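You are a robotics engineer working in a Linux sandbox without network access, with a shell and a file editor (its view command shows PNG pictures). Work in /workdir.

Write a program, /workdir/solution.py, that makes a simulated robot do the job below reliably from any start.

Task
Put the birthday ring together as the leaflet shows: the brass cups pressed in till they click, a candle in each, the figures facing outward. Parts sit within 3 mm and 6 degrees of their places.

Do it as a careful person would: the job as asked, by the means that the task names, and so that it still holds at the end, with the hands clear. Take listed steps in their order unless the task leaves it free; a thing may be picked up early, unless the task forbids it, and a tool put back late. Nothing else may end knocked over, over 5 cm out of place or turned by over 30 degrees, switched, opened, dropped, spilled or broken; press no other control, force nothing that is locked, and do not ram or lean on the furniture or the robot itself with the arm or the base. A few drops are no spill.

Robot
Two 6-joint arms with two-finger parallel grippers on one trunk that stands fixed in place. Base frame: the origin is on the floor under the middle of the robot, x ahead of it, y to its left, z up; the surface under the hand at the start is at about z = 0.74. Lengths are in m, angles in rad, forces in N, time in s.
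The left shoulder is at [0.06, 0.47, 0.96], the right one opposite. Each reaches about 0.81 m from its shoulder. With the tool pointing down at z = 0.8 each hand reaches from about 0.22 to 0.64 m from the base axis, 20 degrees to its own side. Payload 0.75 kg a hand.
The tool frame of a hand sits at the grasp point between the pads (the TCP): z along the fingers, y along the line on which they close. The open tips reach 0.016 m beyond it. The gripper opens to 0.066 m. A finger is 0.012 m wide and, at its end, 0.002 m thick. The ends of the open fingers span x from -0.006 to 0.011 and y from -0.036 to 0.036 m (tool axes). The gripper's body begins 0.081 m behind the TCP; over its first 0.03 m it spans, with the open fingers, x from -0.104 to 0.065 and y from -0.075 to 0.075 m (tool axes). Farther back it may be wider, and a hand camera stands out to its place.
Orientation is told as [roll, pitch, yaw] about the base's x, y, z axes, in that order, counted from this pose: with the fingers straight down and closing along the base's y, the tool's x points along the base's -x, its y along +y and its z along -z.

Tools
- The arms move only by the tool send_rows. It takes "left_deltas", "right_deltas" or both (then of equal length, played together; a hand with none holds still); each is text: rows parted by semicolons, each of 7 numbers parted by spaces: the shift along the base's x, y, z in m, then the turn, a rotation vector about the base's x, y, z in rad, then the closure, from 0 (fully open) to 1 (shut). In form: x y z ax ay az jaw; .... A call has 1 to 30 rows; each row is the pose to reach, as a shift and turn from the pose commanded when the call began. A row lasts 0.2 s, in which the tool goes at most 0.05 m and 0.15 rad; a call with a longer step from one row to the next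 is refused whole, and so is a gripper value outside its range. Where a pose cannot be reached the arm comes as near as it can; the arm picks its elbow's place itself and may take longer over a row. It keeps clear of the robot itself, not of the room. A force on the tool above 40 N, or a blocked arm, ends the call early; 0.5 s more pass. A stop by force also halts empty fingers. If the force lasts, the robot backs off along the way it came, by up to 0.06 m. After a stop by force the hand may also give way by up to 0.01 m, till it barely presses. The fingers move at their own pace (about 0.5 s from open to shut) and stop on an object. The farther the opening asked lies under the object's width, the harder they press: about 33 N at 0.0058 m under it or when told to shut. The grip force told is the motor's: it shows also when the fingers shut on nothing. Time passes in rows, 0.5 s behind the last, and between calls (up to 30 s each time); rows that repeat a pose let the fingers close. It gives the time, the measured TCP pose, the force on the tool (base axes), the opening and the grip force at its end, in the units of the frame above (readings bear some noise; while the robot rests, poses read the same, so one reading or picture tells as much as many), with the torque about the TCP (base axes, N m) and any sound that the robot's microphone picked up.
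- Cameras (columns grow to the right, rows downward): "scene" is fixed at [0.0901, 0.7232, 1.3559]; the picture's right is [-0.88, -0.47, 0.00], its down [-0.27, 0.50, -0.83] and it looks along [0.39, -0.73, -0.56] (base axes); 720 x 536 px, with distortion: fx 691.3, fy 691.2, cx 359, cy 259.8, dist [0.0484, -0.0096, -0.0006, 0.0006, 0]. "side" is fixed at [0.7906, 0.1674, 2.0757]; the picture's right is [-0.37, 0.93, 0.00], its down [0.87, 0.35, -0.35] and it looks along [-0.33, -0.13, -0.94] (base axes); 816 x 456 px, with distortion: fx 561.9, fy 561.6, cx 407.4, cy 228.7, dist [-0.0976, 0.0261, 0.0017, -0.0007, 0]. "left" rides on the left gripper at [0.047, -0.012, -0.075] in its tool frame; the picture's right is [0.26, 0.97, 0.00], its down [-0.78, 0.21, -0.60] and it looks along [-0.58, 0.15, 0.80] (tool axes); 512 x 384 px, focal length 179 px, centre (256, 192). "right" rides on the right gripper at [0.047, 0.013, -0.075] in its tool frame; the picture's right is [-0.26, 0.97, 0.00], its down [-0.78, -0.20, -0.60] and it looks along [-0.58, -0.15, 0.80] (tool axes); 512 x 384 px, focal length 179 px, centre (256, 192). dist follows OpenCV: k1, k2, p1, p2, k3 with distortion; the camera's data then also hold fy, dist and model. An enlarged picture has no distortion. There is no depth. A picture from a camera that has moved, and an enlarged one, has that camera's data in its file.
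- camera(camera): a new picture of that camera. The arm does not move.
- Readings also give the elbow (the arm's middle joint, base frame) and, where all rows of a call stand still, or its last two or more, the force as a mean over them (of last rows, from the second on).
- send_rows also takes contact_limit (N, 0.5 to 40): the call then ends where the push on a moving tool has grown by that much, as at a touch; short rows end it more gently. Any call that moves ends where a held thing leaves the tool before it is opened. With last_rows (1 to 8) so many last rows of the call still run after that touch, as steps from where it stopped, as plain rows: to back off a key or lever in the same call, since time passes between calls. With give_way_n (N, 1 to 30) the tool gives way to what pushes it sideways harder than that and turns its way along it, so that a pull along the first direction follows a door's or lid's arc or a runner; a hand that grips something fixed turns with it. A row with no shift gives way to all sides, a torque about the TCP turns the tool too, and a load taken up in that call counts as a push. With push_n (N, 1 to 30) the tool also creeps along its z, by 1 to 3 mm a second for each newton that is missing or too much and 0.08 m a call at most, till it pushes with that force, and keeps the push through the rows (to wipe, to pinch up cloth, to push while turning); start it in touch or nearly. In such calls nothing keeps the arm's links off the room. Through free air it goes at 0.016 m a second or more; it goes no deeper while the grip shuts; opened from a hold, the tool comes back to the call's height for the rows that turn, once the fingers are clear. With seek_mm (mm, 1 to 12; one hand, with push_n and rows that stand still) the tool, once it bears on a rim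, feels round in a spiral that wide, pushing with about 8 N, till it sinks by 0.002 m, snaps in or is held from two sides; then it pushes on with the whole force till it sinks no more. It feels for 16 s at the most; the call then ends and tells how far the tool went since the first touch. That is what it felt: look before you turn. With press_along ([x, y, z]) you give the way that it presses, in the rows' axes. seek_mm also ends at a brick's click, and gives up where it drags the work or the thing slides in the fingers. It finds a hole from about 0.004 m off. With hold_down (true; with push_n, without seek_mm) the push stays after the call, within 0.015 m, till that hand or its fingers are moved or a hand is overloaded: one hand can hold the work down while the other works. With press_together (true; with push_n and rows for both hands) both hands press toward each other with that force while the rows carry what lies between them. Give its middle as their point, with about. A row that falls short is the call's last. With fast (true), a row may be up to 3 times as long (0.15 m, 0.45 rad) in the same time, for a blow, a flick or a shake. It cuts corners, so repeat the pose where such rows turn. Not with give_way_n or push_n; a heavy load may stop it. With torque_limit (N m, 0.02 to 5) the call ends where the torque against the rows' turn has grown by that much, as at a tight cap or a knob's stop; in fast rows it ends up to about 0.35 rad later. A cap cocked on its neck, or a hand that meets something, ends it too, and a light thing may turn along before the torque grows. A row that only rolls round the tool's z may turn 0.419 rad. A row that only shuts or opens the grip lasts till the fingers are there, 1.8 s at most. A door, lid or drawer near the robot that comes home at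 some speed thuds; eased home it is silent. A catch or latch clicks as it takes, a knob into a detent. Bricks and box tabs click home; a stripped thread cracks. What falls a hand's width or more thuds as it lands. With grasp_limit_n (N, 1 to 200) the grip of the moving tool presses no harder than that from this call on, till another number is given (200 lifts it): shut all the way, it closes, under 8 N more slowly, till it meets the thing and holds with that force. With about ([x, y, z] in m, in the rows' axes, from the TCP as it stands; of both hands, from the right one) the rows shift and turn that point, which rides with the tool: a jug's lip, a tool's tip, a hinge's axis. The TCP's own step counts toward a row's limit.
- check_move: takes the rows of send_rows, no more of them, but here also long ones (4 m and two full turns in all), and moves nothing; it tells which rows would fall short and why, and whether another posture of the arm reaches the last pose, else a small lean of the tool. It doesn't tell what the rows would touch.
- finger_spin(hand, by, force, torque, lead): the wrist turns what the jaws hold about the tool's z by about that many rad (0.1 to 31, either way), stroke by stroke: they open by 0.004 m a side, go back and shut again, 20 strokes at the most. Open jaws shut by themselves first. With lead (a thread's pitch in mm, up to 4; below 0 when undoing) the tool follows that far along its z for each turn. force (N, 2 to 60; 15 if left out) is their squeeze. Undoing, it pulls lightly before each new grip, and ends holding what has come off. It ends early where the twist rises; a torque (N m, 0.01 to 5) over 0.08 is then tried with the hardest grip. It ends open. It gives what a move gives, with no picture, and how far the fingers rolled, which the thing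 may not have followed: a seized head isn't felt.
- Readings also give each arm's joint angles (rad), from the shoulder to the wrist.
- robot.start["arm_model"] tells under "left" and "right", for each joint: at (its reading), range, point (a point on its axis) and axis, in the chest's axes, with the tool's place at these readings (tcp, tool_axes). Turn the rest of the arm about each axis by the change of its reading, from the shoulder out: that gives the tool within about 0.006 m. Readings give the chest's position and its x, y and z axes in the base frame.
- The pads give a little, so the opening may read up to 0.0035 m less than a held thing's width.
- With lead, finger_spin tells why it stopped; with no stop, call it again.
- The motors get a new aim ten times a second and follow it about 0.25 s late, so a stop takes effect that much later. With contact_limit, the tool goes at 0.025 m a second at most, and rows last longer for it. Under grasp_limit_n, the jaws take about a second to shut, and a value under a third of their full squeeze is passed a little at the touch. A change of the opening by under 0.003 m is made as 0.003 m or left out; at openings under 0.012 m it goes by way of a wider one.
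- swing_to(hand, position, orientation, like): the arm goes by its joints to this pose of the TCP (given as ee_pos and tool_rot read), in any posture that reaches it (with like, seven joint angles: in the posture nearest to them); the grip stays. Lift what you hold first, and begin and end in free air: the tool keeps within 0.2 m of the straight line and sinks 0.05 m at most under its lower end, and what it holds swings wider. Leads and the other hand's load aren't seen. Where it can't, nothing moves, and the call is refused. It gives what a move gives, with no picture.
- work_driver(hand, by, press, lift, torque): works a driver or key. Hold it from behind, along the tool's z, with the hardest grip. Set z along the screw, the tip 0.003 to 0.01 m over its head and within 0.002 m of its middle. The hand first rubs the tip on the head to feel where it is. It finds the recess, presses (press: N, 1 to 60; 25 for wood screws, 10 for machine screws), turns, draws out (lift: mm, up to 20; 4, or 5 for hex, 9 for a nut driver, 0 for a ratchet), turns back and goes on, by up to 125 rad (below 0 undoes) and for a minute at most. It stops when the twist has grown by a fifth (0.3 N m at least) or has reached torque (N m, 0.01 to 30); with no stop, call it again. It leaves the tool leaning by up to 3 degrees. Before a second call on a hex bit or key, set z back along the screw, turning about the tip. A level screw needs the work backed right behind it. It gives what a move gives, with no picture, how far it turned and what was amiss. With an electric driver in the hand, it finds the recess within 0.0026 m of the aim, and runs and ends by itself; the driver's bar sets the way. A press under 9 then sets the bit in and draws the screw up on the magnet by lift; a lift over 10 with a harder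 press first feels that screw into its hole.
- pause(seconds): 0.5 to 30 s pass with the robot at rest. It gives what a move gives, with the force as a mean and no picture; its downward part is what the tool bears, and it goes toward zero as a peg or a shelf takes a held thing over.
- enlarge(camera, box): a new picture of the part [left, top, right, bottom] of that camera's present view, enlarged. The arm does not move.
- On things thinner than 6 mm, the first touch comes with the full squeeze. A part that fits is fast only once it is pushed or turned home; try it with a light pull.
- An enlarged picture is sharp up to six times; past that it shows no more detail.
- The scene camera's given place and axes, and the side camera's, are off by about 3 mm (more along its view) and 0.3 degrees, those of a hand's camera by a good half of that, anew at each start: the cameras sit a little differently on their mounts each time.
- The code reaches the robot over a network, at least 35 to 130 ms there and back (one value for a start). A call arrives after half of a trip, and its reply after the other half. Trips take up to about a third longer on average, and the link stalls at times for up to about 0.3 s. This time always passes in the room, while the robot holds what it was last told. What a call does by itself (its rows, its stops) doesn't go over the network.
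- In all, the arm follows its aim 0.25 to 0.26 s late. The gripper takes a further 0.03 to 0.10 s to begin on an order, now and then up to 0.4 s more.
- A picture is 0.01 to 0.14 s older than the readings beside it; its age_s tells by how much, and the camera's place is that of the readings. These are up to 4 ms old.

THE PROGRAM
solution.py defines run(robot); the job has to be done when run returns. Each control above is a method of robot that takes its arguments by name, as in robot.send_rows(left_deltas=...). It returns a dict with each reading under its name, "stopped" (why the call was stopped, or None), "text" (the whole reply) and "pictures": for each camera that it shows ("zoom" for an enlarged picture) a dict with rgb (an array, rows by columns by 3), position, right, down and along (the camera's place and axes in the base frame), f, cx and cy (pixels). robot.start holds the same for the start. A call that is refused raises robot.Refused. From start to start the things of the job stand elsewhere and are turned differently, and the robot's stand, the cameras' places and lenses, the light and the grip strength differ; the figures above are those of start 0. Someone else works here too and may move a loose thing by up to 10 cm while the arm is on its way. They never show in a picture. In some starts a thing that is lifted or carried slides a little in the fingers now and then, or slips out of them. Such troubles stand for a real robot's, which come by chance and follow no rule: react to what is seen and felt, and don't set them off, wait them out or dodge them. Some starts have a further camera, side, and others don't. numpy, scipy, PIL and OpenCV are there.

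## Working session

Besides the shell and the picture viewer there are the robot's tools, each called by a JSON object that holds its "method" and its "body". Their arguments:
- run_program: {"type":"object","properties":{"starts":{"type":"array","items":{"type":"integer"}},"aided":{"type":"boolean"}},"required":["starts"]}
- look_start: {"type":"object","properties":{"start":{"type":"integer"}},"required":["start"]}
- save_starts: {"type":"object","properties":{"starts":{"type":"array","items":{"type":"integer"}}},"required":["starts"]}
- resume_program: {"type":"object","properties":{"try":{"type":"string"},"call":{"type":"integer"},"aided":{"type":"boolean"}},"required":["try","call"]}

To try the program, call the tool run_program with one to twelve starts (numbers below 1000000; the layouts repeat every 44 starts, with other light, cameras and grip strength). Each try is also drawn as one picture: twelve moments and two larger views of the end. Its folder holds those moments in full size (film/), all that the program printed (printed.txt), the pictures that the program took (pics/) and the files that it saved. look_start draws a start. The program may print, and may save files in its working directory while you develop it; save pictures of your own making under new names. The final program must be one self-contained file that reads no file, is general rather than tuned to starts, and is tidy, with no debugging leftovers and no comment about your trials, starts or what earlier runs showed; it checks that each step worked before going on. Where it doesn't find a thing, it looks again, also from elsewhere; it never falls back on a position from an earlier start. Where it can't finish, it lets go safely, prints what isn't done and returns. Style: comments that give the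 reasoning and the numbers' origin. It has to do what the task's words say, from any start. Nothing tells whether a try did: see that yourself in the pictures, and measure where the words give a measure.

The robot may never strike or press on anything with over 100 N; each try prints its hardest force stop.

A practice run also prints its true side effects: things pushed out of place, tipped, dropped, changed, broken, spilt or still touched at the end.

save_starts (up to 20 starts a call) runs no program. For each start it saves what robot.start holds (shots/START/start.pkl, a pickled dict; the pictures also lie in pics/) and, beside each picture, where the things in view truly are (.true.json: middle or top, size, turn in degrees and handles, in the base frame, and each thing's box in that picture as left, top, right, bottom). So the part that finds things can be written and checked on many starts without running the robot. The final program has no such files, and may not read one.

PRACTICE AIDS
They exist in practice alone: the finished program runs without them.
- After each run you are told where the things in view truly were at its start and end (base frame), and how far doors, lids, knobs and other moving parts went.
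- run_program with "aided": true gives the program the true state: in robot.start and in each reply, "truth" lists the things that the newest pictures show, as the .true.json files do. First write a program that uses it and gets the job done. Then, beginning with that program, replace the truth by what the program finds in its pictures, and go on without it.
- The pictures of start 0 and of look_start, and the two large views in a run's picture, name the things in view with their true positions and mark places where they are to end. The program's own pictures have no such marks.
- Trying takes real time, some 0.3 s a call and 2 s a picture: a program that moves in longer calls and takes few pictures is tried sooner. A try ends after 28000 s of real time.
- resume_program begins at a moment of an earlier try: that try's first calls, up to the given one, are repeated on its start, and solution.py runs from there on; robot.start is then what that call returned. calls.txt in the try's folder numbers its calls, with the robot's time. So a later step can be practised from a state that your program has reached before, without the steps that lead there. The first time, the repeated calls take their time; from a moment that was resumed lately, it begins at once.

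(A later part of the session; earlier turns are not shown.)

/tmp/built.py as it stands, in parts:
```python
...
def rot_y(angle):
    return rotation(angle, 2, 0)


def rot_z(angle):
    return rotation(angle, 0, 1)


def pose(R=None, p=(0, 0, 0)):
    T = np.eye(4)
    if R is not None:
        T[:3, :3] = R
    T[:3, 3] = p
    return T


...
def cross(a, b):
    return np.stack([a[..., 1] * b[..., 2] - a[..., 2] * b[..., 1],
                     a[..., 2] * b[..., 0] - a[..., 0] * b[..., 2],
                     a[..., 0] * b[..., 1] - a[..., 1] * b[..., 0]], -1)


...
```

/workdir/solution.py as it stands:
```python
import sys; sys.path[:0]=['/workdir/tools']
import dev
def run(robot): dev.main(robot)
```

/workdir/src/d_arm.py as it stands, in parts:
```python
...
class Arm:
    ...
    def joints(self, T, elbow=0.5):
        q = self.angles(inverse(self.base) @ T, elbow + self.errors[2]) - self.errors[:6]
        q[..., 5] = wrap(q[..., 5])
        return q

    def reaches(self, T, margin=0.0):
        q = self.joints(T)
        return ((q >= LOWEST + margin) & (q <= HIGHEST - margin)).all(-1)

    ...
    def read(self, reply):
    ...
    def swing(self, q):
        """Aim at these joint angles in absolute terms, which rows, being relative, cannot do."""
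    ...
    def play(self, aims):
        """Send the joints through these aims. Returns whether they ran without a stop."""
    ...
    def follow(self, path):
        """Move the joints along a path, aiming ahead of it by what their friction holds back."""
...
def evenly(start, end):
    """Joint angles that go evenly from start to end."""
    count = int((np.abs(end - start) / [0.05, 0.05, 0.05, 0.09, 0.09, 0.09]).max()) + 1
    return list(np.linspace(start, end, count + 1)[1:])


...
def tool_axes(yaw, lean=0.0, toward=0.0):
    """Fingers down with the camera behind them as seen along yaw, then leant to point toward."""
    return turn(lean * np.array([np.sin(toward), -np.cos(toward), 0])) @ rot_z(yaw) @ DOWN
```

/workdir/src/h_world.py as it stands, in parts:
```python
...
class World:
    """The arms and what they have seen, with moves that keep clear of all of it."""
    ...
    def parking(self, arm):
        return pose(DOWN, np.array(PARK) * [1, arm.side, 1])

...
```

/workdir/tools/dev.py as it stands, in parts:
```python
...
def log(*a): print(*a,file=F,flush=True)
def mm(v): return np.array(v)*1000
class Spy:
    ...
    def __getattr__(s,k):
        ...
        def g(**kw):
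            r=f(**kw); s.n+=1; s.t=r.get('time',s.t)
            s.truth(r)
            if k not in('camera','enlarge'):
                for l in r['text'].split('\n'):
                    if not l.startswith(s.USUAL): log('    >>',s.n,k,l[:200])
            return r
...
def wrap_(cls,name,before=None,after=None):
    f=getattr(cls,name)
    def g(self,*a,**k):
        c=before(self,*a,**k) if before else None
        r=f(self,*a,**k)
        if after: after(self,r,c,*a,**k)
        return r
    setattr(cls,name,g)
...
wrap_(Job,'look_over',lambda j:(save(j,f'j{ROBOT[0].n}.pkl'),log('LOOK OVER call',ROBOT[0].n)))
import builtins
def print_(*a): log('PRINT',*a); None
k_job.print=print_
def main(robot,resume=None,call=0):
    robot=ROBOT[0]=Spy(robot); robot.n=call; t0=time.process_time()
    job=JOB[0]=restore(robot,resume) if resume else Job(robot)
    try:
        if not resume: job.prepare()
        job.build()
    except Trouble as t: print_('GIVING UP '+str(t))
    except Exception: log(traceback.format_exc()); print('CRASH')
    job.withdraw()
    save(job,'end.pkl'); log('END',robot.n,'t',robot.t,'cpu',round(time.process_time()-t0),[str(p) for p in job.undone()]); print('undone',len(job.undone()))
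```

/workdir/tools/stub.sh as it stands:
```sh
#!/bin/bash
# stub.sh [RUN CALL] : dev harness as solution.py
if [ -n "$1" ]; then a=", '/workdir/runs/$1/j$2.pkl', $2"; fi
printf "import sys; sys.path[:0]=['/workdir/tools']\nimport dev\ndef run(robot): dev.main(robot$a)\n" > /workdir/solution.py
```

```bash
cd /workdir && sed -n 248,365p runs/032_start7/log.txt | cut -c1-190
```

```text
STEP call 531 t 808 a five in the yellow quarter ring [407.7 -93.1] 179
   fit o97 five 0.69/131 [ -0.1   1.9  -0.   -0.3  -0.2 -27.6]
   fit o98 five 0.85/135 [ 0.1  1.5 -0.  -0.   0.1 -2.9]
  pick five right lean 20 w 25.0 final True [ 436.4 -270.4] -> [443.5 -16.7] elbow 1.40 1.26 
   fit o99 five 0.97/119 [ -1.1  -1.   -0.    0.5  -0.2 -19.6]
   fit o100 five 0.98/92 [ 0.1 -0.2 -0.1  0.9 -6.2 -0.2]
  picked w 22.4 held off [ 0.9 -0.3  0.4  3.3 -5.1  1.3]
   fit o101 yellow 0.97/231 [  0.1  -0.1   0.    0.2  -0.  -14.4]
   fit o102 five 1.00/93 [ 0.1 -0.  -0.2  0.7 -1.8 -1.8]
   dip 9 calls [  3.1   4.4  -0.9 109.5 -61.4 -48.5] F [6.7, 6.0, 9.3]
   sink 1 calls, to seat 9.1 went [  1.8   2.2  -0.5  20.9 -14.7  -0.1] F [3.8, 2.7, 11.6]
   fit o103 yellow 0.15/227 [ -0.3   1.1   0.   -0.   -0.  -11. ]
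     refit o104 yellow 0.96/304 [ 3.9  4.7 -0.   0.   0.  16.7]
   fit o105 five 1.00/91 [ 0.  -0.1 -0.2 -0.8 -1.   0.9]
   dip 2 calls [  1.9   3.3   0.2  25.5 -19.2  -1.8] F [9.4, 8.5, 11.5]
   sink 1 calls, to seat 10.2 went [  2.6   3.   -0.2  23.6 -16.5   1.4] F [0.9, 1.0, 13.0]
   fit o106 yellow 0.13/213 [ 0.1  0.8  0.   0.  -0.  -9.4]
     refit o107 yellow 0.92/249 [ 3.5  4.9  0.   0.2 -0.1 -5.9]
   fit o108 five 0.99/91 [-0.  -0.4 -0.3 -9.8  1.6 -0.1]
   dip 9 calls [  5.2   6.4  -0.4  87.6 -75.5 -14.9] F [2.0, 2.1, 7.1]
   sink 1 calls, to seat 9.6 went [  2.4   3.1  -0.   21.6 -13.7  -0.2] F [-1.1, -1.6, 11.2]
   fit o109 yellow 0.11/237 [ 0.5  0.6 -0.   0.   0.  -7.5]
     refit o110 yellow 0.91/274 [ 4.5  5.8  0.   0.2  0.1 -6.8]
   fit o111 five 0.96/93 [  0.1  -0.9  -0.3 -21.    3.3  -0.6]
   dip 9 calls [  3.4   3.7  -0.7  67.4 -62.2 -20.4] F [-14.6, -16.0, 8.7]
   sink 1 calls, to seat 9.3 went [  3.    3.5  -0.2  20.4 -13.6   0.8] F [1.0, 1.0, 11.1]
   fit o112 yellow 0.93/261 [ 2.1  2.6 -0.   0.2  0.1 -0.3]
   fit o113 five 0.96/96 [ -0.2  -0.6  -0.1 -15.5   6.    2.2]
   dip 9 calls [  3.    2.4  -1.1  52.5 -32.6  -5.4] F [6.2, 5.3, 6.7]
   sink 1 calls, to seat 8.9 went [  2.4   3.4   0.1  21.  -14.8   0.4] F [2.6, 3.1, 10.3]
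   fit o114 yellow 0.13/203 [-0.1  0.9  0.  -0.  -0.  -8.5]
     refit o115 yellow 0.92/259 [ 4.8  6.8 -0.   0.2 -0.  -8.4]
   fit o116 five 0.95/95 [-0.   0.  -0.2  0.1  0.5  2.1]
   dip 9 calls [  3.2   2.8   0.2  58.2 -45.7 -21.2] F [-13.4, -15.5, 10.9]
   sink 1 calls, to seat 10.2 went [  1.8   3.   -0.1  15.2 -10.1  -1.4] F [-7.8, -10.1, 11.1]
   fit o117 yellow 0.98/257 [ 1.7  1.9 -0.   0.1  0.1 -1.5]
   fit o118 five 0.95/95 [-0.1 -0.2 -0.1 -4.1  1.9  0.3]
   dip 9 calls [  2.6   2.1   0.2  38.5 -35.3  -6.1] F [-7.0, -8.7, 7.2]
   sink 1 calls, to seat 10.2 went [ 1.9  2.6 -0.2 14.9 -8.6  1.2] F [-8.9, -8.4, 10.9]
   fit o119 yellow 0.99/259 [ 1.2  2.  -0.   0.1 -0.1 -2.5]
   fit o120 five 0.97/96 [ 0.   0.  -0.   0.4 -0.7  0. ]
   dip 9 calls [  3.4   2.6  -1.5  30.9 -27.1 -15.7] F [14.9, 15.4, -6.0]
   sink 1 calls, to seat 8.5 went [  2.5   3.4   1.2  19.9 -14.2   0.8] F [-5.4, -4.7, 10.9]
PRINT Looking again, since the five does not go in.
GIVE UP holds True w 22.0
   fit o121 five 0.95/93 [ 0.1 -0.1 -0.1 -1.  -0.2  1.1]
   dip 7 calls [  1.5  -1.2  -1.5 -98.4  37.4 -22.3] F [-18.8, -12.5, 2.3]
   sink 3 calls, to seat 13.5 went [  9.7   3.3 -14.6 -36.1  -0.3 -21. ] F [-21.8, -12.0, 14.2]
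STEP call 672 t 981 a five in the yellow quarter ring [429.5 -64.5] 179
   fit o122 five 0.04/126 [-1.1  0.5  0.  -0.  -0.   0.3]
   fit o123 five 0.05/126 [ 1.5  0.9 -0.  -0.   0.   1.3]
   fit o124 five 0.16/147 [-1.9  0.3 -0.   0.  -0.   3.5]
   fit o125 five 0.18/148 [-1.7  0.1 -0.   0.  -0.   5.8]
   fit o126 five 0.01/130 [ 0.5 -0.1  0.   0.   0.  -0.7]
   fit o127 five 0.03/132 [ 1.  -0.3  0.   0.   0.   5.1]
   fit o128 five 0.19/140 [-1.9  0.9  0.  -0.  -0.   2.1]
   fit o129 five 0.14/140 [-1.1  0.1 -0.   0.  -0.   6.2]
PRINT Looking again, since the five cannot be read.
FIND AGAIN five call 684
   find five 3 [99 65 0.450,-0.270] [78 26 0.494,-0.362 L]
STEP call 697 t 1044 a five in the yellow quarter ring [429.5 -64.5] 179
   fit o130 five 0.61/150 [ -1.3  -1.1  -0.    0.   -0.2 -27.6]
   fit o131 five 0.77/146 [ -1.2  -1.3  -0.    0.   -0.  -53.3]
  pick five right lean 20 w 25.0 final True [ 449.7 -269.6] -> [465.1  11.2] elbow 1.34 1.01 
   fit o132 five 0.98/122 [ -0.8  -0.6   0.    0.3  -0.3 -64.6]
   fit o133 five 0.96/82 [  0.5   0.1   0.1  10.9 -18.8   6.4]
  picked w 22.4 held off [ -3.   -0.3  -0.3   6.3 -21.3  -4.3]
   fit o134 yellow 0.95/245 [  2.8   2.4   0.    0.   -0.1 -13.2]
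   fit o135 five 0.99/78 [  0.8  -0.3  -0.4 -18.6  -2.9  -4.5]
   dip 4 calls [ -0.3   0.4  -1.   14.3 -12.1   0.3] F [5.4, 6.2, 4.2]
   sink 2 calls, to seat 9.0 went [ 2.   2.5 -6.7 13.9 -8.3  1.4] F [-9.3, -9.6, 8.5]
   fit o136 yellow 0.16/160 [ -0.3   2.    0.    0.    0.  -11. ] five 0.95/115 [ -0.   -0.9  -1.2 -44.3  22.8   0.7]
     refit o137 yellow 0.99/163 [ 2.9  5.5  0.  -0.  -0.   7.9] five 0.93/112 [ -0.3  -0.8  -2.7 -45.3  22.9   2.5]
  misfit a five in the yellow quarter 0.6 mm 1.7 deg
STEP call 725 t 1088 a flower in the blue quarter ring [435.2 -56.6] 179
  pick flower right lean -8 w 12.0 final True [ 539.3 -135.1] -> [ 465.9 -132.7] elbow 0.97 1.37 
   fit o138 flower 0.97/160 [-1.2 -0.5 -0.   0.1 -0.1  6.5]
   fit o139 flower 0.97/91 [  0.9  -0.7  -0.5  -3.2 -27.5   1.8]
  picked w 10.8 held off [ -0.1  -0.8   1.    9.6 -25.9  -3.2]
   fit o140 blue 0.49/127 [-2.6  0.5  0.   0.  -0.  30.9]
     refit o141 blue 0.80/118 [-11.1  -0.5   0.    0.   -0.  -22.2]
   fit o142 flower 0.95/91 [ 0.1 -0.1 -0.1 -1.8 -1.8 -1. ]
   dip 9 calls [ -2.6  -2.1  -1.5 -47.9  65.5   0.9] F [-17.3, -13.9, 0.3]
   sink 1 calls, to seat 8.5 went [ 1.6  1.1 -0.9 -0.4  0.9 -0. ] F [-10.7, -9.4, 5.8]
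   fit o143 blue 0.90/118 [ -0.    0.7  -0.   -0.    0.  -29.7]
   fit o144 flower 0.96/90 [ 0.4  0.2 -0.9  4.2 -3.   0.9]
   dip 9 calls [ -2.5  -1.4  -0.8 -32.6  57.   -2.4] F [-16.1, -13.7, 2.7]
   sink 1 calls, to seat 9.2 went [ 1.6  1.  -1.9  0.   0.  -0. ] F [-11.0, -9.7, 5.9]
   fit o145 blue 0.96/117 [-0.4  0.3 -0.  -0.1  0.1 -8.1]
   fit o146 flower 0.79/92 [ 0.1  0.  -0.6 -2.3  6.8 -1.5]
   dip 4 calls [ -2.   -2.    0.2 -15.3  24.1  -7.8] F [-15.3, -12.2, 6.2]
   sink 1 calls, to seat 10.2 went [ 1.4  1.2 -2.1  2.9 -2.1  1.3] F [-9.1, -7.7, 6.7]
   fit o147 blue 0.96/116 [ 0.  -0.2 -0.  -0.1  0.1 -0.5]
   fit o148 flower 0.76/91 [ 0.1 -0.1 -0.4 -4.5  5.6 -1.6]
   dip 5 calls [ -1.4  -0.9  -0.2 -16.4  21.1  -5.4] F [-12.5, -10.8, 1.7]
   sink 3 calls, to seat 9.8 went [-0.9 -0.4 -9.  -6.7 10.4  1.7] F [-12.9, -10.2, 10.3]
   fit o149 blue 0.97/106 [ -0.9  -1.2   0.   -0.    0.  -15.1] flower 0.97/107 [  0.4   0.5  -1.6  25.9 -27.5   5.7]
  misfit a flower in the blue quarter 1.6 mm 2.0 deg
STEP call 791 t 1160 a heart in the red quarter ring [429.1 -57.7] 175
  pick heart right lean 0 w 12.0 final True [ 561.6 -305.4] -> [347.3 -84. ] elbow 1.21 1.49 
   fit o150 heart 0.99/160 [-1.1  0.6 -0.  -0.3 -0.1  0.8]
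   fit o151 heart 0.94/81 [  0.1  -1.   -0.2 -17.3  -5.7   5.3]
  picked w 11.2 held off [ -1.2  -0.4   1.3   4.  -17.7  -5.5]
   fit o152 red 0.14/213 [ 1.2  0.  -0.   0.   0.  -1.3]
     refit o153 red 0.98/235 [  7.    3.6  -0.    0.1  -0.  -83.1]
   fit o154 heart 0.98/81 [ 0.2  0.2 -0.   3.5 -4.8 -0.4]
   dip 9 calls [  2.2  -3.4  -0.3 -66.5 -76.7  23.4] F [-2.8, -4.9, 6.6]
   sink 1 calls, to seat 9.7 went [ 0.2  0.3 -0.3 -2.3 -6.   4.4] F [-6.0, -7.2, 12.6]
   fit o155 red 0.98/225 [ 0.1  0.2  0.   0.1 -0.1 -2.2]
   fit o156 heart 0.98/82 [ 0.  -0.2 -0.  -5.9 -0.7 -1.6]
   dip 9 calls [  3.1  -2.2  -0.6 -63.1 -68.7  47.6] F [-1.8, -2.8, 3.6]
   sink 1 calls, to seat 9.4 went [ 0.1  0.3 -0.2 -4.2 -6.9 -0.6] F [-1.9, -1.1, 14.7]
   fit o157 red 1.00/227 [ 0.5  0.2  0.   0.1 -0.  -0.7]
   fit o158 heart 0.96/83 [ 0.1  0.  -0.3 -1.3 -2.   0.5]
   dip 9 calls [  2.4  -1.1  -0.6 -51.3 -61.4  58.4] F [-3.2, -5.5, 5.0]
   sink 1 calls, to seat 9.4 went [ 0.   0.2 -0.2 -2.8 -4.3  0.2] F [-12.2, -15.7, 14.3]
   fit o159 red 0.99/228 [ 0.1  0.2  0.   0.1 -0.   2.7]
   fit o160 heart 0.95/82 [-0.   0.2 -0.3  1.8  0.3 -1.3]
```

```bash
cd /workdir && ls runs/032_start7 | grep -v '^[ov][0-9]' | head -50; sed -n 545,566p runs/032_start7/calls.txt | cut -c1-330
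```

```text
calls.txt
end.pkl
film
film.png
j112.pkl
j140.pkl
j153.pkl
j191.pkl
j215.pkl
j238.pkl
j264.pkl
j280.pkl
j299.pkl
j305.pkl
j325.pkl
j339.pkl
j361.pkl
j368.pkl
j386.pkl
j400.pkl
j428.pkl
j452.pkl
j455.pkl
j481.pkl
j483.pkl
j505.pkl
j507.pkl
j531.pkl
j64.pkl
j672.pkl
j697.pkl
j725.pkl
j79.pkl
j791.pkl
j874.pkl
j94.pkl
log.txt
pics
printed.txt
solution.py
545 840.5 s send_rows
546 840.6 s enlarge
547 842.3 s send_rows
548 843.1 s send_rows
549 843.9 s send_rows
550 844.7 s send_rows
551 845.5 s send_rows
552 846.3 s send_rows
553 847.1 s send_rows
554 848.0 s send_rows
555 849.0 s send_rows
556 850.0 s send_rows
557 851.6 s send_rows
558 853.6 s send_rows
559 853.8 s enlarge
560 856.4 s send_rows
561 856.5 s enlarge
562 858.1 s send_rows
563 859.2 s send_rows
564 860.2 s send_rows
565 861.8 s send_rows
566 863.7 s send_rows
```

```bash
cd /workdir && python3 - <<'E'
p='tools/dev.py'; s=open(p).read()
s=s.replace("import builtins\n","""P=open('plays.txt','a')
def play1(a,r,c,aims): print(ROBOT[0].n,a.name[0],sys._getframe(2).f_code.co_name,len(aims),'q',mm(a.q).round().astype(int),'aim-q',mm(a.aim-a.q).round().astype(int),'tcp',mm(a.T[:3,3]),'F',a.reply[a.name+'_ft_force'],'w',mm(a.width),file=P,flush=True)
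wrap_(Arm,'play',None,play1)
wrap_(Arm,'dip',lambda a,T,p,span=0:print('DIP to q',mm(a.joints(T)).round().astype(int),'tcp',mm(T[:3,3]),file=P))
import builtins
""")
s=s.replace("def main(robot,resume=None,call=0):","class Enough(BaseException): pass\ndef main(robot,resume=None,call=0,most=10**6):")
s=s.replace("    robot=ROBOT[0]=Spy(robot); robot.n=call;","    robot=ROBOT[0]=Spy(robot); robot.n=call; robot.most=call+most;")
s=s.replace("            r=f(**kw); s.n+=1;","            if s.n>=s.most: raise Enough()\n            r=f(**kw); s.n+=1;")
s=s.replace("    except Exception: log(traceback","    except Enough: return\n    except Exception: log(traceback")
open(p,'w').write(s)
open('tools/stub.sh','w').write('''#!/bin/bash
# stub.sh [RUN CALL [MOST_CALLS]] : dev harness as solution.py
if [ -n "$1" ]; then a=", '/workdir/runs/$1/j$2.pkl', $2"; fi
if [ -n "$3" ]; then a="$a, $3"; fi
printf "import sys; sys.path[:0]=['/workdir/tools']\\nimport dev\\ndef run(robot): dev.main(robot$a)\\n" > /workdir/solution.py
''')
E
tools/stub.sh 032_start7 531 45; cat solution.py
```

```text
import sys; sys.path[:0]=['/workdir/tools']
import dev
def run(robot): dev.main(robot, '/workdir/runs/032_start7/j531.pkl', 531, 45)
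```

{"method": "resume_program", "body": {"try": "032_start7", "call": 531, "aided": true}}

```text
start 7: the program ran to its end; ended at 872 s after 45 calls; force stops 0; side effects: none; picture: runs/033_start7/film.png
truly, at the start (base frame, m): ring quarter middle [0.536, -0.005, 0.749], turned 82.0 degrees; ring quarter middle [0.594, 0.185, 0.749], turned -99.0 degrees; ring quarter middle [0.361, 0.167, 0.749], turned -82.0 degrees; ring quarter middle [0.474, 0.174, 0.749], turned -93.0 degrees; birthday candle middle [0.632, -0.198, 0.785], turned 178.0 degrees; birthday candle middle [0.63, -0.237, 0.785], turned 178.0 degrees; birthday candle middle [0.629, -0.276, 0.785], turned 178.0 degrees; birthday candle middle [0.627, -0.315, 0.785], turned 178.0 degrees; birthday candle middle [0.626, -0.354, 0.785], turned 178.0 degrees; heart figure middle [0.568, -0.305, 0.764], turned 121.0 degrees; flower figure middle [0.545, -0.135, 0.768], turned 15.0 degrees; five figure middle [0.442, -0.27, 0.771], turned -47.0 degrees; brass candle cup middle [0.387, -0.055, 0.752], turned -79.0 degrees; brass candle cup middle [0.341, -0.209, 0.752], turned 79.0 degrees; brass candle cup middle [0.39, -0.268, 0.752], turned 9.0 degrees; brass candle cup middle [0.4, 0.046, 0.752], turned -15.0 degrees
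truly, at the end (base frame, m): ring quarter middle [0.419, -0.15, 0.749], turned 177.0 degrees; ring quarter middle [0.5, -0.081, 0.749], turned -95.0 degrees; ring quarter middle [0.431, -0.003, 0.749], turned -3.0 degrees; ring quarter middle [0.351, -0.072, 0.749], turned 85.0 degrees; birthday candle middle [0.388, -0.151, 0.798], turned 34.0 degrees; birthday candle middle [0.499, -0.113, 0.798], turned -101.0 degrees; birthday candle middle [0.505, -0.05, 0.798], turned -102.0 degrees; birthday candle middle [0.4, 0.001, 0.798], turned -100.0 degrees; birthday candle middle [0.352, -0.041, 0.798], turned -149.0 degrees; heart figure middle [0.568, -0.305, 0.764], turned 121.0 degrees; flower figure middle [0.545, -0.135, 0.768], turned 15.0 degrees; five figure middle [0.463, -0.002, 0.778], turned 155.0 degrees; brass candle cup middle [0.4, 0.001, 0.761], turned 1.0 degrees; brass candle cup middle [0.388, -0.151, 0.761], turned 90.0 degrees; brass candle cup middle [0.499, -0.112, 0.761], turned 27.0 degrees; brass candle cup middle [0.505, -0.049, 0.761], turned -15.0 degrees
```

```bash
cd /workdir && cut -c1-190 runs/033_start7/plays.txt | head -50; cut -c1-150 runs/033_start7/log.txt
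```

```text
533 r follow 31 q [ 547  590 1421    6 1075 2626] aim-q [ 2 -7 -7 -5 15 11] tcp [ 479.7 -213.   847.7] F [3.7, 2.4, 5.6] w 66.0
536 r follow 33 q [ 530  673 1381  -84 1400 -225] aim-q [  1 -24   7  -2  -8  -3] tcp [ 441.1 -266.2  829.7] F [-18.0, -10.0, 0.2] w 39.199999999999996
538 r follow 7 q [ 524  747 1400  -74 1300 -204] aim-q [  2 -24  28   0 -24   6] tcp [ 441.9 -265.7  787.1] F [5.5, 3.5, 4.7] w 39.199999999999996
539 r set_jaw 1 q [ 524  748 1403  -75 1296 -204] aim-q [  2 -25  25   1 -21   6] tcp [ 441.7 -266.2  786. ] F [7.6, 4.8, 8.0] w 22.4
540 r follow 7 q [ 526  693 1391  -77 1360 -206] aim-q [  3 -62   7   3  -8  -1] tcp [ 442.1 -265.9  816. ] F [1.1, -0.9, -8.7] w 22.4
543 r follow 38 q [ 813  663 1455  179  641 2679] aim-q [  6  -7  -9 -11  15  14] tcp [426.3 -49.7 817. ] F [4.4, 4.4, 5.1] w 22.4
545 r follow 7 q [ 831  750 1309  151  707 2736] aim-q [  6 -11 -19 -10  17  15] tcp [436.  -27.  811.2] F [-10.2, -12.6, 3.2] w 22.4
DIP to q [ 829  780 1274  150  719 2738] tcp [439.9 -24.4 804.5]
547 r follow 5 q [ 830  762 1303  152  690 2736] aim-q [  1 -10 -22  -7  21  13] tcp [439.1 -25.2 807.2] F [-14.8, -14.5, 3.0] w 22.4
548 r nudge 1 q [ 829  764 1296  157  661 2729] aim-q [  5 -12 -20  -8  17  15] tcp [444.7 -20.1 810.7] F [-11.5, -12.2, 4.3] w 22.4
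549 r nudge 1 q [ 831  760 1330  158  632 2728] aim-q [ 6 -8  8 -5 17  8] tcp [440.4 -23.5 803.6] F [12.1, 10.3, 10.1] w 22.4
550 r nudge 1 q [ 831  750 1354  165  601 2725] aim-q [  4   1   6 -10  18  10] tcp [439.9 -24.1 803.4] F [9.5, 9.4, 14.3] w 22.4
551 r nudge 1 q [ 831  742 1376  172  571 2722] aim-q [  4   9   8 -11  18  10] tcp [439.6 -24.5 803.2] F [8.2, 8.6, 16.4] w 22.4
552 r nudge 1 q [ 831  737 1392  176  547 2720] aim-q [ 4 14 14 -7 11  9] tcp [439.4 -24.9 802.8] F [6.3, 5.8, 19.3] w 22.4
553 r nudge 1 q [ 831  731 1410  183  521 2717] aim-q [  4  21  13 -10  14  11] tcp [439.1 -25.2 802.5] F [6.4, 6.7, 19.7] w 22.4
554 r nudge 1 q [ 832  725 1429  186  493 2719] aim-q [ 3 27 14 -6 15  4] tcp [438.7 -25.5 802.2] F [7.3, 7.0, 21.7] w 22.4
555 r dip 2 q [ 831  720 1445  203  463 2705] aim-q [  5  -6  -5 -20  18  21] tcp [439.1 -24.7 802.4] F [7.6, 7.2, 8.9] w 22.4
556 r sink 2 q [ 831  722 1455  226  425 2683] aim-q [  5   0   1 -20   9  22] tcp [441.  -22.3 801.8] F [1.1, 0.1, 11.2] w 22.4
557 r follow 4 q [ 830  687 1468  227  425 2679] aim-q [  5 -52 -12 -19  21  29] tcp [441.7 -21.8 817.7] F [5.8, 6.4, -8.7] w 22.4
558 r follow 6 q [ 809  678 1449  175  649 2681] aim-q [  4 -15 -10  -5  12   8] tcp [426.9 -52.7 810.1] F [-9.0, -9.8, 3.4] w 22.4
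560 r follow 8 q [ 829  775 1259  153  734 2719] aim-q [  5  -6 -25  -8  21   7] tcp [441.2 -21.6 811.2] F [-11.2, -13.7, 3.9] w 22.4
DIP to q [ 827  806 1226  157  745 2715] tcp [444.5 -19.  803.8]
562 r follow 5 q [ 829  797 1240  159  722 2713] aim-q [  0 -15 -13  -3  17   7] tcp [444.4 -17.6 805.9] F [-6.8, -6.8, 3.4] w 22.4
563 r nudge 1 q [ 827  796 1254  167  699 2709] aim-q [  1 -14   1 -12  12  13] tcp [444.8 -18.2 803.3] F [9.1, 10.9, 9.8] w 22.4
564 r nudge 1 q [ 826  791 1268  175  683 2704] aim-q [  1  -9   6 -11   7  14] tcp [444.6 -18.5 803. ] F [8.2, 8.8, 12.0] w 22.4
565 r nudge 1 q [ 825  796 1284  175  664 2702] aim-q [  1 -15   4  -5   8  10] tcp [443.3 -21.3 795.6] F [4.8, 5.8, 5.4] w 22.4
566 r nudge 1 q [ 825  795 1298  180  643 2701] aim-q [  7 -14   5  -9  12  10] tcp [443.  -21.3 793.2] F [10.4, 10.6, 9.2] w 22.4
567 r nudge 1 q [ 824  790 1312  189  622 2694] aim-q [  5  -8   8 -13  11  16] tcp [442.9 -21.4 793.2] F [9.5, 10.5, 11.9] w 22.4
568 r nudge 1 q [ 823  783 1329  201  599 2687] aim-q [  5  -2   7 -16  14  16] tcp [442.8 -21.5 793.2] F [9.5, 10.2, 12.5] w 22.4
569 r nudge 1 q [ 822  780 1341  211  580 2679] aim-q [  5   1  14 -15   9  16] tcp [442.9 -21.2 792.9] F [7.7, 8.3, 15.9] w 22.4
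570 r dip 2 q [ 822  770 1353  222  555 2668] aim-q [  4 -63  -7 -15  15  20] tcp [444.2 -19.3 796.9] F [8.5, 9.6, -7.7] w 22.4
571 r sink 2 q [ 821  779 1359  238  518 2653] aim-q [  5  -6   1 -15  11  17] tcp [446.9 -17.1 793.2] F [3.6, 3.5, 9.8] w 22.4
572 r sink 2 q [ 820  782 1361  264  488 2628] aim-q [  5  -1   3 -24   4  27] tcp [449.1 -13.6 793.1] F [2.5, 2.7, 11.6] w 22.4
573 r relax 1 q [ 819  780 1369  276  471 2616] aim-q [  5 -34  -2 -16   7  21] tcp [449.8 -13.  793.6] F [12.6, 12.8, 2.9] w 22.4
574 r set_jaw 1 q [ 820  779 1370  271  465 2625] aim-q [  4 -33  -3 -11  12  12] tcp [450.7 -12.9 794.2] F [10.1, 8.9, -0.4] w 39.199999999999996
575 r follow 9 q [ 820  690 1372  240  536 2658] aim-q [  4 -53 -19 -16  20  26] tcp [450.3 -13.3 840.1] F [-3.3, -2.7, -8.7] w 39.199999999999996
STEP call 531 t 0 a five in the yellow quarter ring [407.7 -93.1] 179
   fit o1 five 0.68/132 [ -0.    1.9  -0.   -0.2  -0.1 -27.2]
   fit o2 five 0.84/132 [ 0.2  1.5 -0.  -0.   0.1 -4.4]
  pick five right lean 20 w 25.0 final True [ 436.4 -270.4] -> [443.5 -16.7] elbow 1.40 1.26 
   fit o3 five 0.95/118 [ -0.9  -1.   -0.    0.4  -0.2 -19.4]
   fit o4 five 0.99/89 [ 0.5  0.1 -0.1  1.8 -5.9  1.7]
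  picked w 22.4 held off [ 1.  -0.2  0.4  3.1 -5.6 -0.7]
   fit o5 yellow 0.99/233 [ -0.1  -0.   -0.    0.2  -0.  -14.2]
   fit o6 five 0.98/90 [ 0.2 -0.  -0.2 -0.2 -3.2 -2. ]
   dip 9 calls [  3.8   4.7  -0.4 112.7 -91.1 -31.5] F [7.6, 7.2, 8.9]
   sink 1 calls, to seat 9.6 went [  1.9   2.4  -0.6  22.8 -15.7  -0.7] F [1.1, 0.1, 11.2]
   fit o7 yellow 0.15/258 [ -0.2   1.   -0.    0.    0.  -11.7]
     refit o8 yellow 0.96/314 [ 4.2  4.8 -0.   0.1 -0.  18.4]
   fit o9 five 0.99/92 [ 0.  -0.  -0.1 -0.6 -0.9  0.1]
   dip 9 calls [  2.4   3.7  -5.8  88.3 -52.7 -22.5] F [8.5, 9.6, -7.7]
MOVED 572 ring quarter [0.419, -0.151, 0.749] tilt 0 from belief 18 mm
MOVED 572 ring quarter [0.499, -0.081, 0.749] tilt 0 from belief 16 mm
MOVED 572 birthday candle [0.351, -0.042, 0.798] tilt 0 from belief 16 mm
   sink 2 calls, to seat 4.2 went [  4.9   5.7  -3.8  42.5 -26.5  -2.7] F [2.5, 2.7, 11.6]
MOVED 573 ring quarter [0.351, -0.072, 0.749] tilt 0 from belief 16 mm
MOVED 574 birthday candle [0.505, -0.05, 0.798] tilt 0 from belief 17 mm
MOVED 574 birthday candle [0.4, 0.001, 0.798] tilt 0 from belief 18 mm
MOVED 574 brass candle cup [0.4, 0.001, 0.761] tilt 0 from belief 18 mm
MOVED 574 brass candle cup [0.505, -0.049, 0.761] tilt 0 from belief 18 mm
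MOVED 575 birthday candle [0.388, -0.151, 0.798] tilt 0 from belief 15 mm
   fit o10 yellow 0.04/134 [-0.6  0.6 -0.  -0.  -0.   0.2] five 0.39/103 [ 1.   0.5  0.1 -1.4 17.2  8.7]
     refit o11 yellow 0.97/174 [ 8.5  8.5  0.   0.  -0.1 -6.2] five 0.28/92 [  8.2   4.   -0.   19.2  -7.9 -41.5]
```

```bash
cd /workdir && cat > tools/exp_sag.py <<'E'
import sys,pickle; sys.path[:0]=['/workdir/src','/workdir/tools']
from k_job import *
def main(robot):
    w=World(robot); rng=np.random.default_rng(int(abs(robot.start['left_ee_pos'][0])*1e4)); rows=[]
    for arm in w.arms: arm.swing(arm.joints(w.parking(arm)))
    for arm in w.arms:
        n=0
        while n<70:
            R=tool_axes(rng.uniform(-np.pi,np.pi),rng.uniform(0,45)*DEG,rng.uniform(-np.pi,np.pi))
            T=pose(R,(rng.uniform(.27,.52),-arm.side*rng.uniform(-.05,.4),rng.uniform(.9,.96)))
            if not arm.reaches(T,0.1): continue
            q=arm.joints(T); way=rng.choice([-1,1],6); q0=q-way*np.array([.02,.04,.04,.06,.06,.06])
            if not arm.play(evenly(arm.aim,q0)[1::2]+[q0,q0]+list(np.linspace(q0,q,6)[1:])): continue
            rows.append((arm.name,arm.q.copy(),arm.aim.copy(),way)); n+=1
        arm.follow(evenly(arm.q,arm.joints(w.parking(arm))))
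    pickle.dump(rows,open('sag.pkl','wb'))
E
printf "import sys; sys.path[:0]=['/workdir/tools']\nimport exp_sag\ndef run(robot): exp_sag.main(robot)\n" > solution.py
```

```text
(no output)
```

{"method": "run_program", "body": {"starts": [7,3,12,21]}}

```text
start 7: the program ran to its end; ended at 1049 s after 254 calls; force stops 0; side effects: none; picture: runs/034_start7/film.png
truly, at the start (base frame, m): ring quarter middle [0.536, -0.005, 0.749], turned 82.0 degrees; ring quarter middle [0.594, 0.185, 0.749], turned -99.0 degrees; ring quarter middle [0.361, 0.167, 0.749], turned -82.0 degrees; ring quarter middle [0.474, 0.174, 0.749], turned -93.0 degrees; birthday candle middle [0.632, -0.198, 0.785], turned 178.0 degrees; birthday candle middle [0.63, -0.237, 0.785], turned 178.0 degrees; birthday candle middle [0.629, -0.276, 0.785], turned 178.0 degrees; birthday candle middle [0.627, -0.315, 0.785], turned 178.0 degrees; birthday candle middle [0.626, -0.354, 0.785], turned 178.0 degrees; heart figure middle [0.568, -0.305, 0.764], turned 121.0 degrees; flower figure middle [0.545, -0.135, 0.768], turned 15.0 degrees; five figure middle [0.442, -0.27, 0.771], turned -47.0 degrees; brass candle cup middle [0.387, -0.055, 0.752], turned -79.0 degrees; brass candle cup middle [0.341, -0.209, 0.752], turned 79.0 degrees; brass candle cup middle [0.39, -0.268, 0.752], turned 9.0 degrees; brass candle cup middle [0.4, 0.046, 0.752], turned -15.0 degrees
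truly, at the end (base frame, m): ring quarter middle [0.536, -0.005, 0.749], turned 82.0 degrees; ring quarter middle [0.594, 0.185, 0.749], turned -99.0 degrees; ring quarter middle [0.361, 0.167, 0.749], turned -82.0 degrees; ring quarter middle [0.474, 0.174, 0.749], turned -93.0 degrees; birthday candle middle [0.632, -0.198, 0.785], turned 178.0 degrees; birthday candle middle [0.63, -0.237, 0.785], turned 178.0 degrees; birthday candle middle [0.629, -0.276, 0.785], turned 178.0 degrees; birthday candle middle [0.627, -0.315, 0.785], turned 178.0 degrees; birthday candle middle [0.626, -0.354, 0.785], turned 178.0 degrees; heart figure middle [0.568, -0.305, 0.764], turned 121.0 degrees; flower figure middle [0.545, -0.135, 0.768], turned 15.0 degrees; five figure middle [0.442, -0.27, 0.771], turned -47.0 degrees; brass candle cup middle [0.387, -0.055, 0.752], turned -79.0 degrees; brass candle cup middle [0.341, -0.209, 0.752], turned 79.0 degrees; brass candle cup middle [0.39, -0.268, 0.752], turned 9.0 degrees; brass candle cup middle [0.4, 0.046, 0.752], turned -15.0 degrees

start 3: the program ran to its end; ended at 1038 s after 251 calls; force stops 0; side effects: none; picture: runs/034_start3/film.png
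truly, at the start (base frame, m): ring quarter middle [0.523, -0.04, 0.749], turned 91.0 degrees; ring quarter middle [0.323, 0.094, 0.749], turned 120.0 degrees; ring quarter middle [0.39, -0.089, 0.749], turned 54.0 degrees; ring quarter middle [0.492, 0.131, 0.749], turned -54.0 degrees; birthday candle middle [0.574, -0.225, 0.785], turned -177.0 degrees; birthday candle middle [0.576, -0.264, 0.785], turned -177.0 degrees; birthday candle middle [0.578, -0.303, 0.785], turned -177.0 degrees; birthday candle middle [0.581, -0.342, 0.785], turned -177.0 degrees; birthday candle middle [0.583, -0.381, 0.785], turned -177.0 degrees; heart figure middle [0.564, -0.44, 0.764], turned 157.0 degrees; flower figure middle [0.316, -0.369, 0.768], turned 140.0 degrees; five figure middle [0.415, -0.277, 0.771], turned -6.0 degrees; brass candle cup middle [0.286, -0.096, 0.752], turned -163.0 degrees; brass candle cup middle [0.377, -0.329, 0.752], turned -102.0 degrees; brass candle cup middle [0.52, -0.373, 0.752], turned -84.0 degrees; brass candle cup middle [0.318, -0.244, 0.752], turned 51.0 degrees
truly, at the end (base frame, m): ring quarter middle [0.523, -0.04, 0.749], turned 91.0 degrees; ring quarter middle [0.323, 0.094, 0.749], turned 120.0 degrees; ring quarter middle [0.39, -0.089, 0.749], turned 54.0 degrees; ring quarter middle [0.492, 0.131, 0.749], turned -54.0 degrees; birthday candle middle [0.574, -0.225, 0.785], turned -177.0 degrees; birthday candle middle [0.576, -0.264, 0.785], turned -177.0 degrees; birthday candle middle [0.578, -0.303, 0.785], turned -177.0 degrees; birthday candle middle [0.581, -0.342, 0.785], turned -177.0 degrees; birthday candle middle [0.583, -0.381, 0.785], turned -177.0 degrees; heart figure middle [0.564, -0.44, 0.764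], turned 157.0 degrees; flower figure middle [0.316, -0.369, 0.768], turned 140.0 degrees; five figure middle [0.415, -0.277, 0.771], turned -6.0 degrees; brass candle cup middle [0.286, -0.096, 0.752], turned -163.0 degrees; brass candle cup middle [0.377, -0.329, 0.752], turned -102.0 degrees; brass candle cup middle [0.52, -0.373, 0.752], turned -84.0 degrees; brass candle cup middle [0.318, -0.244, 0.752], turned 51.0 degrees

start 12: the program ran to its end; ended at 1083 s after 258 calls; force stops 0; side effects: none; picture: runs/034_start12/film.png
truly, at the start (base frame, m): ring quarter middle [0.528, 0.057, 0.749], turned 179.0 degrees; ring quarter middle [0.544, 0.19, 0.749], turned -82.0 degrees; ring quarter middle [0.318, 0.266, 0.749], turned -90.0 degrees; ring quarter middle [0.416, 0.246, 0.749], turned -94.0 degrees; birthday candle middle [0.576, -0.063, 0.785], turned 174.0 degrees; birthday candle middle [0.572, -0.102, 0.785], turned 174.0 degrees; birthday candle middle [0.568, -0.14, 0.785], turned 174.0 degrees; birthday candle middle [0.564, -0.179, 0.785], turned 174.0 degrees; birthday candle middle [0.56, -0.218, 0.785], turned 174.0 degrees; heart figure middle [0.32, -0.265, 0.764], turned 137.0 degrees; flower figure middle [0.351, -0.152, 0.768], turned 48.0 degrees; five figure middle [0.413, 0.043, 0.771], turned 60.0 degrees; brass candle cup middle [0.274, -0.19, 0.752], turned 54.0 degrees; brass candle cup middle [0.274, -0.081, 0.752], turned -29.0 degrees; brass candle cup middle [0.363, -0.094, 0.752], turned 108.0 degrees; brass candle cup middle [0.496, -0.061, 0.752], turned -55.0 degrees
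truly, at the end (base frame, m): ring quarter middle [0.528, 0.057, 0.749], turned 179.0 degrees; ring quarter middle [0.544, 0.19, 0.749], turned -82.0 degrees; ring quarter middle [0.318, 0.266, 0.749], turned -90.0 degrees; ring quarter middle [0.416, 0.246, 0.749], turned -94.0 degrees; birthday candle middle [0.576, -0.063, 0.785], turned 174.0 degrees; birthday candle middle [0.572, -0.102, 0.785], turned 174.0 degrees; birthday candle middle [0.568, -0.14, 0.785], turned 174.0 degrees; birthday candle middle [0.564, -0.179, 0.785], turned 174.0 degrees; birthday candle middle [0.56, -0.218, 0.785], turned 174.0 degrees; heart figure middle [0.32, -0.265, 0.764], turned 137.0 degrees; flower figure middle [0.351, -0.152, 0.768], turned 48.0 degrees; five figure middle [0.413, 0.043, 0.771], turned 60.0 degrees; brass candle cup middle [0.274, -0.19, 0.752], turned 54.0 degrees; brass candle cup middle [0.274, -0.081, 0.752], turned -29.0 degrees; brass candle cup middle [0.363, -0.094, 0.752], turned 108.0 degrees; brass candle cup middle [0.496, -0.061, 0.752], turned -55.0 degrees

start 21: the program ran to its end; ended at 1023 s after 245 calls; force stops 0; side effects: none; picture: runs/034_start21/film.png
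truly, at the start (base frame, m): ring quarter middle [0.494, -0.05, 0.749], turned -72.0 degrees; ring quarter middle [0.656, 0.22, 0.749], turned -21.0 degrees; ring quarter middle [0.39, 0.195, 0.749], turned -81.0 degrees; ring quarter middle [0.501, 0.205, 0.749], turned -87.0 degrees; birthday candle middle [0.637, -0.206, 0.785], turned 177.0 degrees; birthday candle middle [0.635, -0.245, 0.785], turned 177.0 degrees; birthday candle middle [0.633, -0.284, 0.785], turned 177.0 degrees; birthday candle middle [0.631, -0.323, 0.785], turned 177.0 degrees; birthday candle middle [0.629, -0.362, 0.785], turned 177.0 degrees; heart figure middle [0.454, -0.17, 0.764], turned 19.0 degrees; flower figure middle [0.568, -0.182, 0.768], turned 30.0 degrees; five figure middle [0.389, -0.001, 0.771], turned -90.0 degrees; brass candle cup middle [0.335, -0.094, 0.752], turned 79.0 degrees; brass candle cup middle [0.404, -0.287, 0.752], turned 65.0 degrees; brass candle cup middle [0.456, -0.275, 0.752], turned -141.0 degrees; brass candle cup middle [0.35, -0.254, 0.752], turned -171.0 degrees
truly, at the end (base frame, m): ring quarter middle [0.494, -0.05, 0.749], turned -72.0 degrees; ring quarter middle [0.656, 0.22, 0.749], turned -21.0 degrees; ring quarter middle [0.39, 0.195, 0.749], turned -81.0 degrees; ring quarter middle [0.501, 0.205, 0.749], turned -87.0 degrees; birthday candle middle [0.637, -0.206, 0.785], turned 177.0 degrees; birthday candle middle [0.635, -0.245, 0.785], turned 177.0 degrees; birthday candle middle [0.633, -0.284, 0.785], turned 177.0 degrees; birthday candle middle [0.631, -0.323, 0.785], turned 177.0 degrees; birthday candle middle [0.629, -0.362, 0.785], turned 177.0 degrees; heart figure middle [0.454, -0.17, 0.764], turned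 19.0 degrees; flower figure middle [0.568, -0.182, 0.768], turned 30.0 degrees; five figure middle [0.389, -0.001, 0.771], turned -90.0 degrees; brass candle cup middle [0.335, -0.094, 0.752], turned 79.0 degrees; brass candle cup middle [0.404, -0.287, 0.752], turned 65.0 degrees; brass candle cup middle [0.456, -0.275, 0.752], turned -141.0 degrees; brass candle cup middle [0.35, -0.254, 0.752], turned -171.0 degrees
```

```bash
cd /workdir && cat > tools/t_sag.py <<'E'
import sys,pickle,glob; sys.path[:0]=['/workdir/src','/workdir/tools']
from k_job import *
np.set_printoptions(precision=1,suppress=True,linewidth=200)
def feats(q):
    # right-arm geometry (left is its mirror image)
    waist=rot_z(q[0]); fore=waist@rot_y(q[1]+q[2]); R4=fore@rot_z(q[3]); R=R4@rot_y(q[4])@rot_z(q[5])
    axes=np.array([UP,waist[:,1],waist[:,1],fore[:,2],R4[:,1],R[:,2]])
    hand=np.array([axes@np.cross(R[:,k],-UP) for k in range(3)]).T   # 6x3 torque per unit first moment
    return hand,np.sin(q[1]+ELBOW_CRANK),np.sin(q[1]+q[2])
D={}
for f in sorted(glob.glob('/workdir/runs/034_*/sag.pkl')):
    for name,q,aim,way in pickle.load(open(f,'rb')): D.setdefault((f.split('/')[-2][4:],name),[]).append((q,aim,way))
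for j in range(1,6):
    print('joint',j,'  cols: way, const, hx, hy, hz',', upper, fore'*(j<3), '| way*load')
    for key,rows in D.items():
        A=[];b=[]
        for q,aim,way in rows:
            h,u,f=feats(q); A.append([way[j],1,*h[j]]+([u,f] if j==1 else [f] if j==2 else [])); b.append((aim-q)[j]*1000)
        A=np.array(A);b=np.array(b); c=np.linalg.lstsq(A,b,rcond=None)[0]
        load=np.abs(A[:,2:]@c[2:]+c[1]); A2=np.c_[A,A[:,0]*load]; c2=np.linalg.lstsq(A2,b,rcond=None)[0]
        print('  ',key,c,'rms %.1f'%np.std(A@c-b),'|',c2[0].round(1),c2[-1].round(2),'rms %.1f'%np.std(A2@c2-b),' plain %.1f'%np.std(b-A[:,:2]@np.linalg.lstsq(A[:,:2],b,rcond=None)[0]))
E
python3 tools/t_sag.py
```

```text
joint 1   cols: way, const, hx, hy, hz , upper, fore | way*load
   ('start12', 'right') [ 17.9 -10.7  -0.3  -0.7  -1.5 -16.9  -2.5] rms 2.5 | 10.3 0.37 rms 2.0  plain 4.9
   ('start12', 'left') [ 17.5 -10.4   0.3  -0.2  -4.1 -21.7   0.9] rms 2.4 | 9.5 0.41 rms 1.6  plain 5.2
   ('start21', 'right') [ 17.6  -1.6   0.3  -0.5  -2.4 -16.6 -11.9] rms 2.3 | 12.6 0.25 rms 2.1  plain 4.5
   ('start21', 'left') [ 18.2 -28.6  -0.3  -0.5  -1.9 -21.7  21. ] rms 2.9 | 13.3 0.26 rms 2.6  plain 5.8
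   ('start3', 'right') [ 17.6 -12.9   0.8   0.5  -0.3 -17.8   0.7] rms 2.8 | 11.5 0.29 rms 2.6  plain 5.2
   ('start3', 'left') [ 18.9 -13.2   0.6   0.2  -5.1 -13.5  -1.3] rms 2.5 | 13.8 0.24 rms 2.4  plain 3.9
   ('start7', 'right') [ 17.5  -2.4   1.   -0.7  -5.  -20.2 -10.3] rms 3.0 | 9.5 0.36 rms 2.5  plain 5.8
   ('start7', 'left') [ 17.9 -17.5   0.4  -0.3  -0.7 -17.    4. ] rms 3.2 | 6.4 0.51 rms 2.6  plain 5.1
joint 2   cols: way, const, hx, hy, hz , upper, fore | way*load
   ('start12', 'right') [ 6.2 -5.3  1.4  0.6 -2.4 -0.2] rms 3.2 | 4.3 0.36 rms 3.2  plain 3.4
   ('start12', 'left') [  7.9   5.6   0.4   0.2   0.4 -13.9] rms 2.9 | 9.1 -0.17 rms 2.9  plain 3.1
   ('start21', 'right') [ 7.5 -4.2  1.5 -0.3 -1.2 -1.7] rms 3.1 | 8.0 -0.08 rms 3.1  plain 3.3
   ('start21', 'left') [  7.4 -14.8   0.8  -0.2  -0.5   8.3] rms 3.7 | 2.4 0.69 rms 3.6  plain 3.8
   ('start3', 'right') [ 6.5  0.7  0.3 -0.9 -2.5 -7.2] rms 4.0 | 5.2 0.22 rms 4.0  plain 4.1
   ('start3', 'left') [  8.    9.6   0.1   0.4  -0.3 -16.6] rms 3.3 | 7.4 0.1 rms 3.3  plain 3.4
   ('start7', 'right') [  8.7 -14.5  -0.8   1.3   0.9  11.5] rms 3.4 | 10.1 -0.34 rms 3.4  plain 3.6
   ('start7', 'left') [ 8.6 -1.5 -0.2  0.4 -1.4 -3.5] rms 3.7 | 6.8 0.38 rms 3.7  plain 3.7
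joint 3   cols: way, const, hx, hy, hz  | way*load
   ('start12', 'right') [ 3.5  0.6 -0.1 -0.7 -8.8] rms 2.3 | 3.4 0.07 rms 2.3  plain 3.3
   ('start12', 'left') [ 3.1 -0.8  0.5 -0.3 -7.3] rms 2.5 | 3.1 0.01 rms 2.5  plain 3.2
   ('start21', 'right') [ 2.9  0.2 -0.4 -0.2 -6.5] rms 2.5 | 2.8 0.09 rms 2.5  plain 3.0
   ('start21', 'left') [ 3.4  0.4 -0.2 -1.4 -6.5] rms 2.5 | 3.4 -0.03 rms 2.5  plain 3.1
   ('start3', 'right') [ 3.7  0.3  0.2 -0.8 -7.6] rms 2.9 | 4.3 -0.3 rms 2.9  plain 3.7
   ('start3', 'left') [ 3.3  0.7  0.4 -0.8 -7.5] rms 2.8 | 3.0 0.18 rms 2.8  plain 3.5
   ('start7', 'right') [ 2.9 -0.1  0.6 -0.5 -9.4] rms 2.4 | 2.3 0.26 rms 2.4  plain 3.6
   ('start7', 'left') [ 4.   0.  -0.1 -0.1 -7.2] rms 3.1 | 3.0 0.57 rms 3.0  plain 3.8
joint 4   cols: way, const, hx, hy, hz  | way*load
   ('start12', 'right') [ 4.4 -0.4 -1.4 -1.  -2.8] rms 3.0 | 5.0 -0.47 rms 3.0  plain 3.2
   ('start12', 'left') [ 5.3  0.1  0.7 -0.4 -3.7] rms 3.1 | 5.5 -0.24 rms 3.1  plain 3.3
   ('start21', 'right') [ 4.6 -0.8 -1.1  1.  -4.1] rms 2.7 | 5.7 -0.86 rms 2.6  plain 3.1
   ('start21', 'left') [ 5.1  0.6 -0.3  0.1 -2.9] rms 3.2 | 5.0 0.06 rms 3.2  plain 3.3
   ('start3', 'right') [ 4.3 -0.1 -0.6  0.9 -3. ] rms 3.8 | 3.7 0.81 rms 3.8  plain 3.9
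   ('start3', 'left') [ 4.7 -0.3  0.1 -0.3 -5.1] rms 3.0 | 6.0 -1.24 rms 2.8  plain 3.2
   ('start7', 'right') [ 5.5 -0.5  0.6 -0.9 -4.4] rms 3.0 | 5.6 -0.01 rms 3.0  plain 3.4
   ('start7', 'left') [ 5.  -0.8  0.8 -0.3 -4.8] rms 3.3 | 4.9 0.06 rms 3.3  plain 3.5
joint 5   cols: way, const, hx, hy, hz  | way*load
   ('start12', 'right') [ 3.8 -0.4  0.4  1.2 -0. ] rms 3.4 | 3.5 0.88 rms 3.4  plain 3.4
   ('start12', 'left') [ 3.6 -0.3  0.5 -0.7  0. ] rms 3.3 | 4.0 -1.17 rms 3.3  plain 3.3
   ('start21', 'right') [ 3.9 -0.   2.4 -1.3 -0. ] rms 2.9 | 4.2 -0.52 rms 2.9  plain 3.0
   ('start21', 'left') [ 3.1 -0.5  0.4  0.3 -0. ] rms 3.3 | 4.6 -3.1 rms 3.3  plain 3.3
   ('start3', 'right') [ 2.9 -0.3  1.   0.9  0. ] rms 4.1 | 3.2 -0.62 rms 4.1  plain 4.1
   ('start3', 'left') [ 3.5 -0.2  1.9 -0.7  0. ] rms 3.6 | 3.7 -0.37 rms 3.6  plain 3.7
   ('start7', 'right') [ 4.  -0.3  3.   0.8 -0. ] rms 3.3 | 2.8 1.64 rms 3.2  plain 3.4
   ('start7', 'left') [ 2.6  1.5  2.3 -0.3 -0. ] rms 3.4 | 2.8 -0.07 rms 3.4  plain 3.5
```

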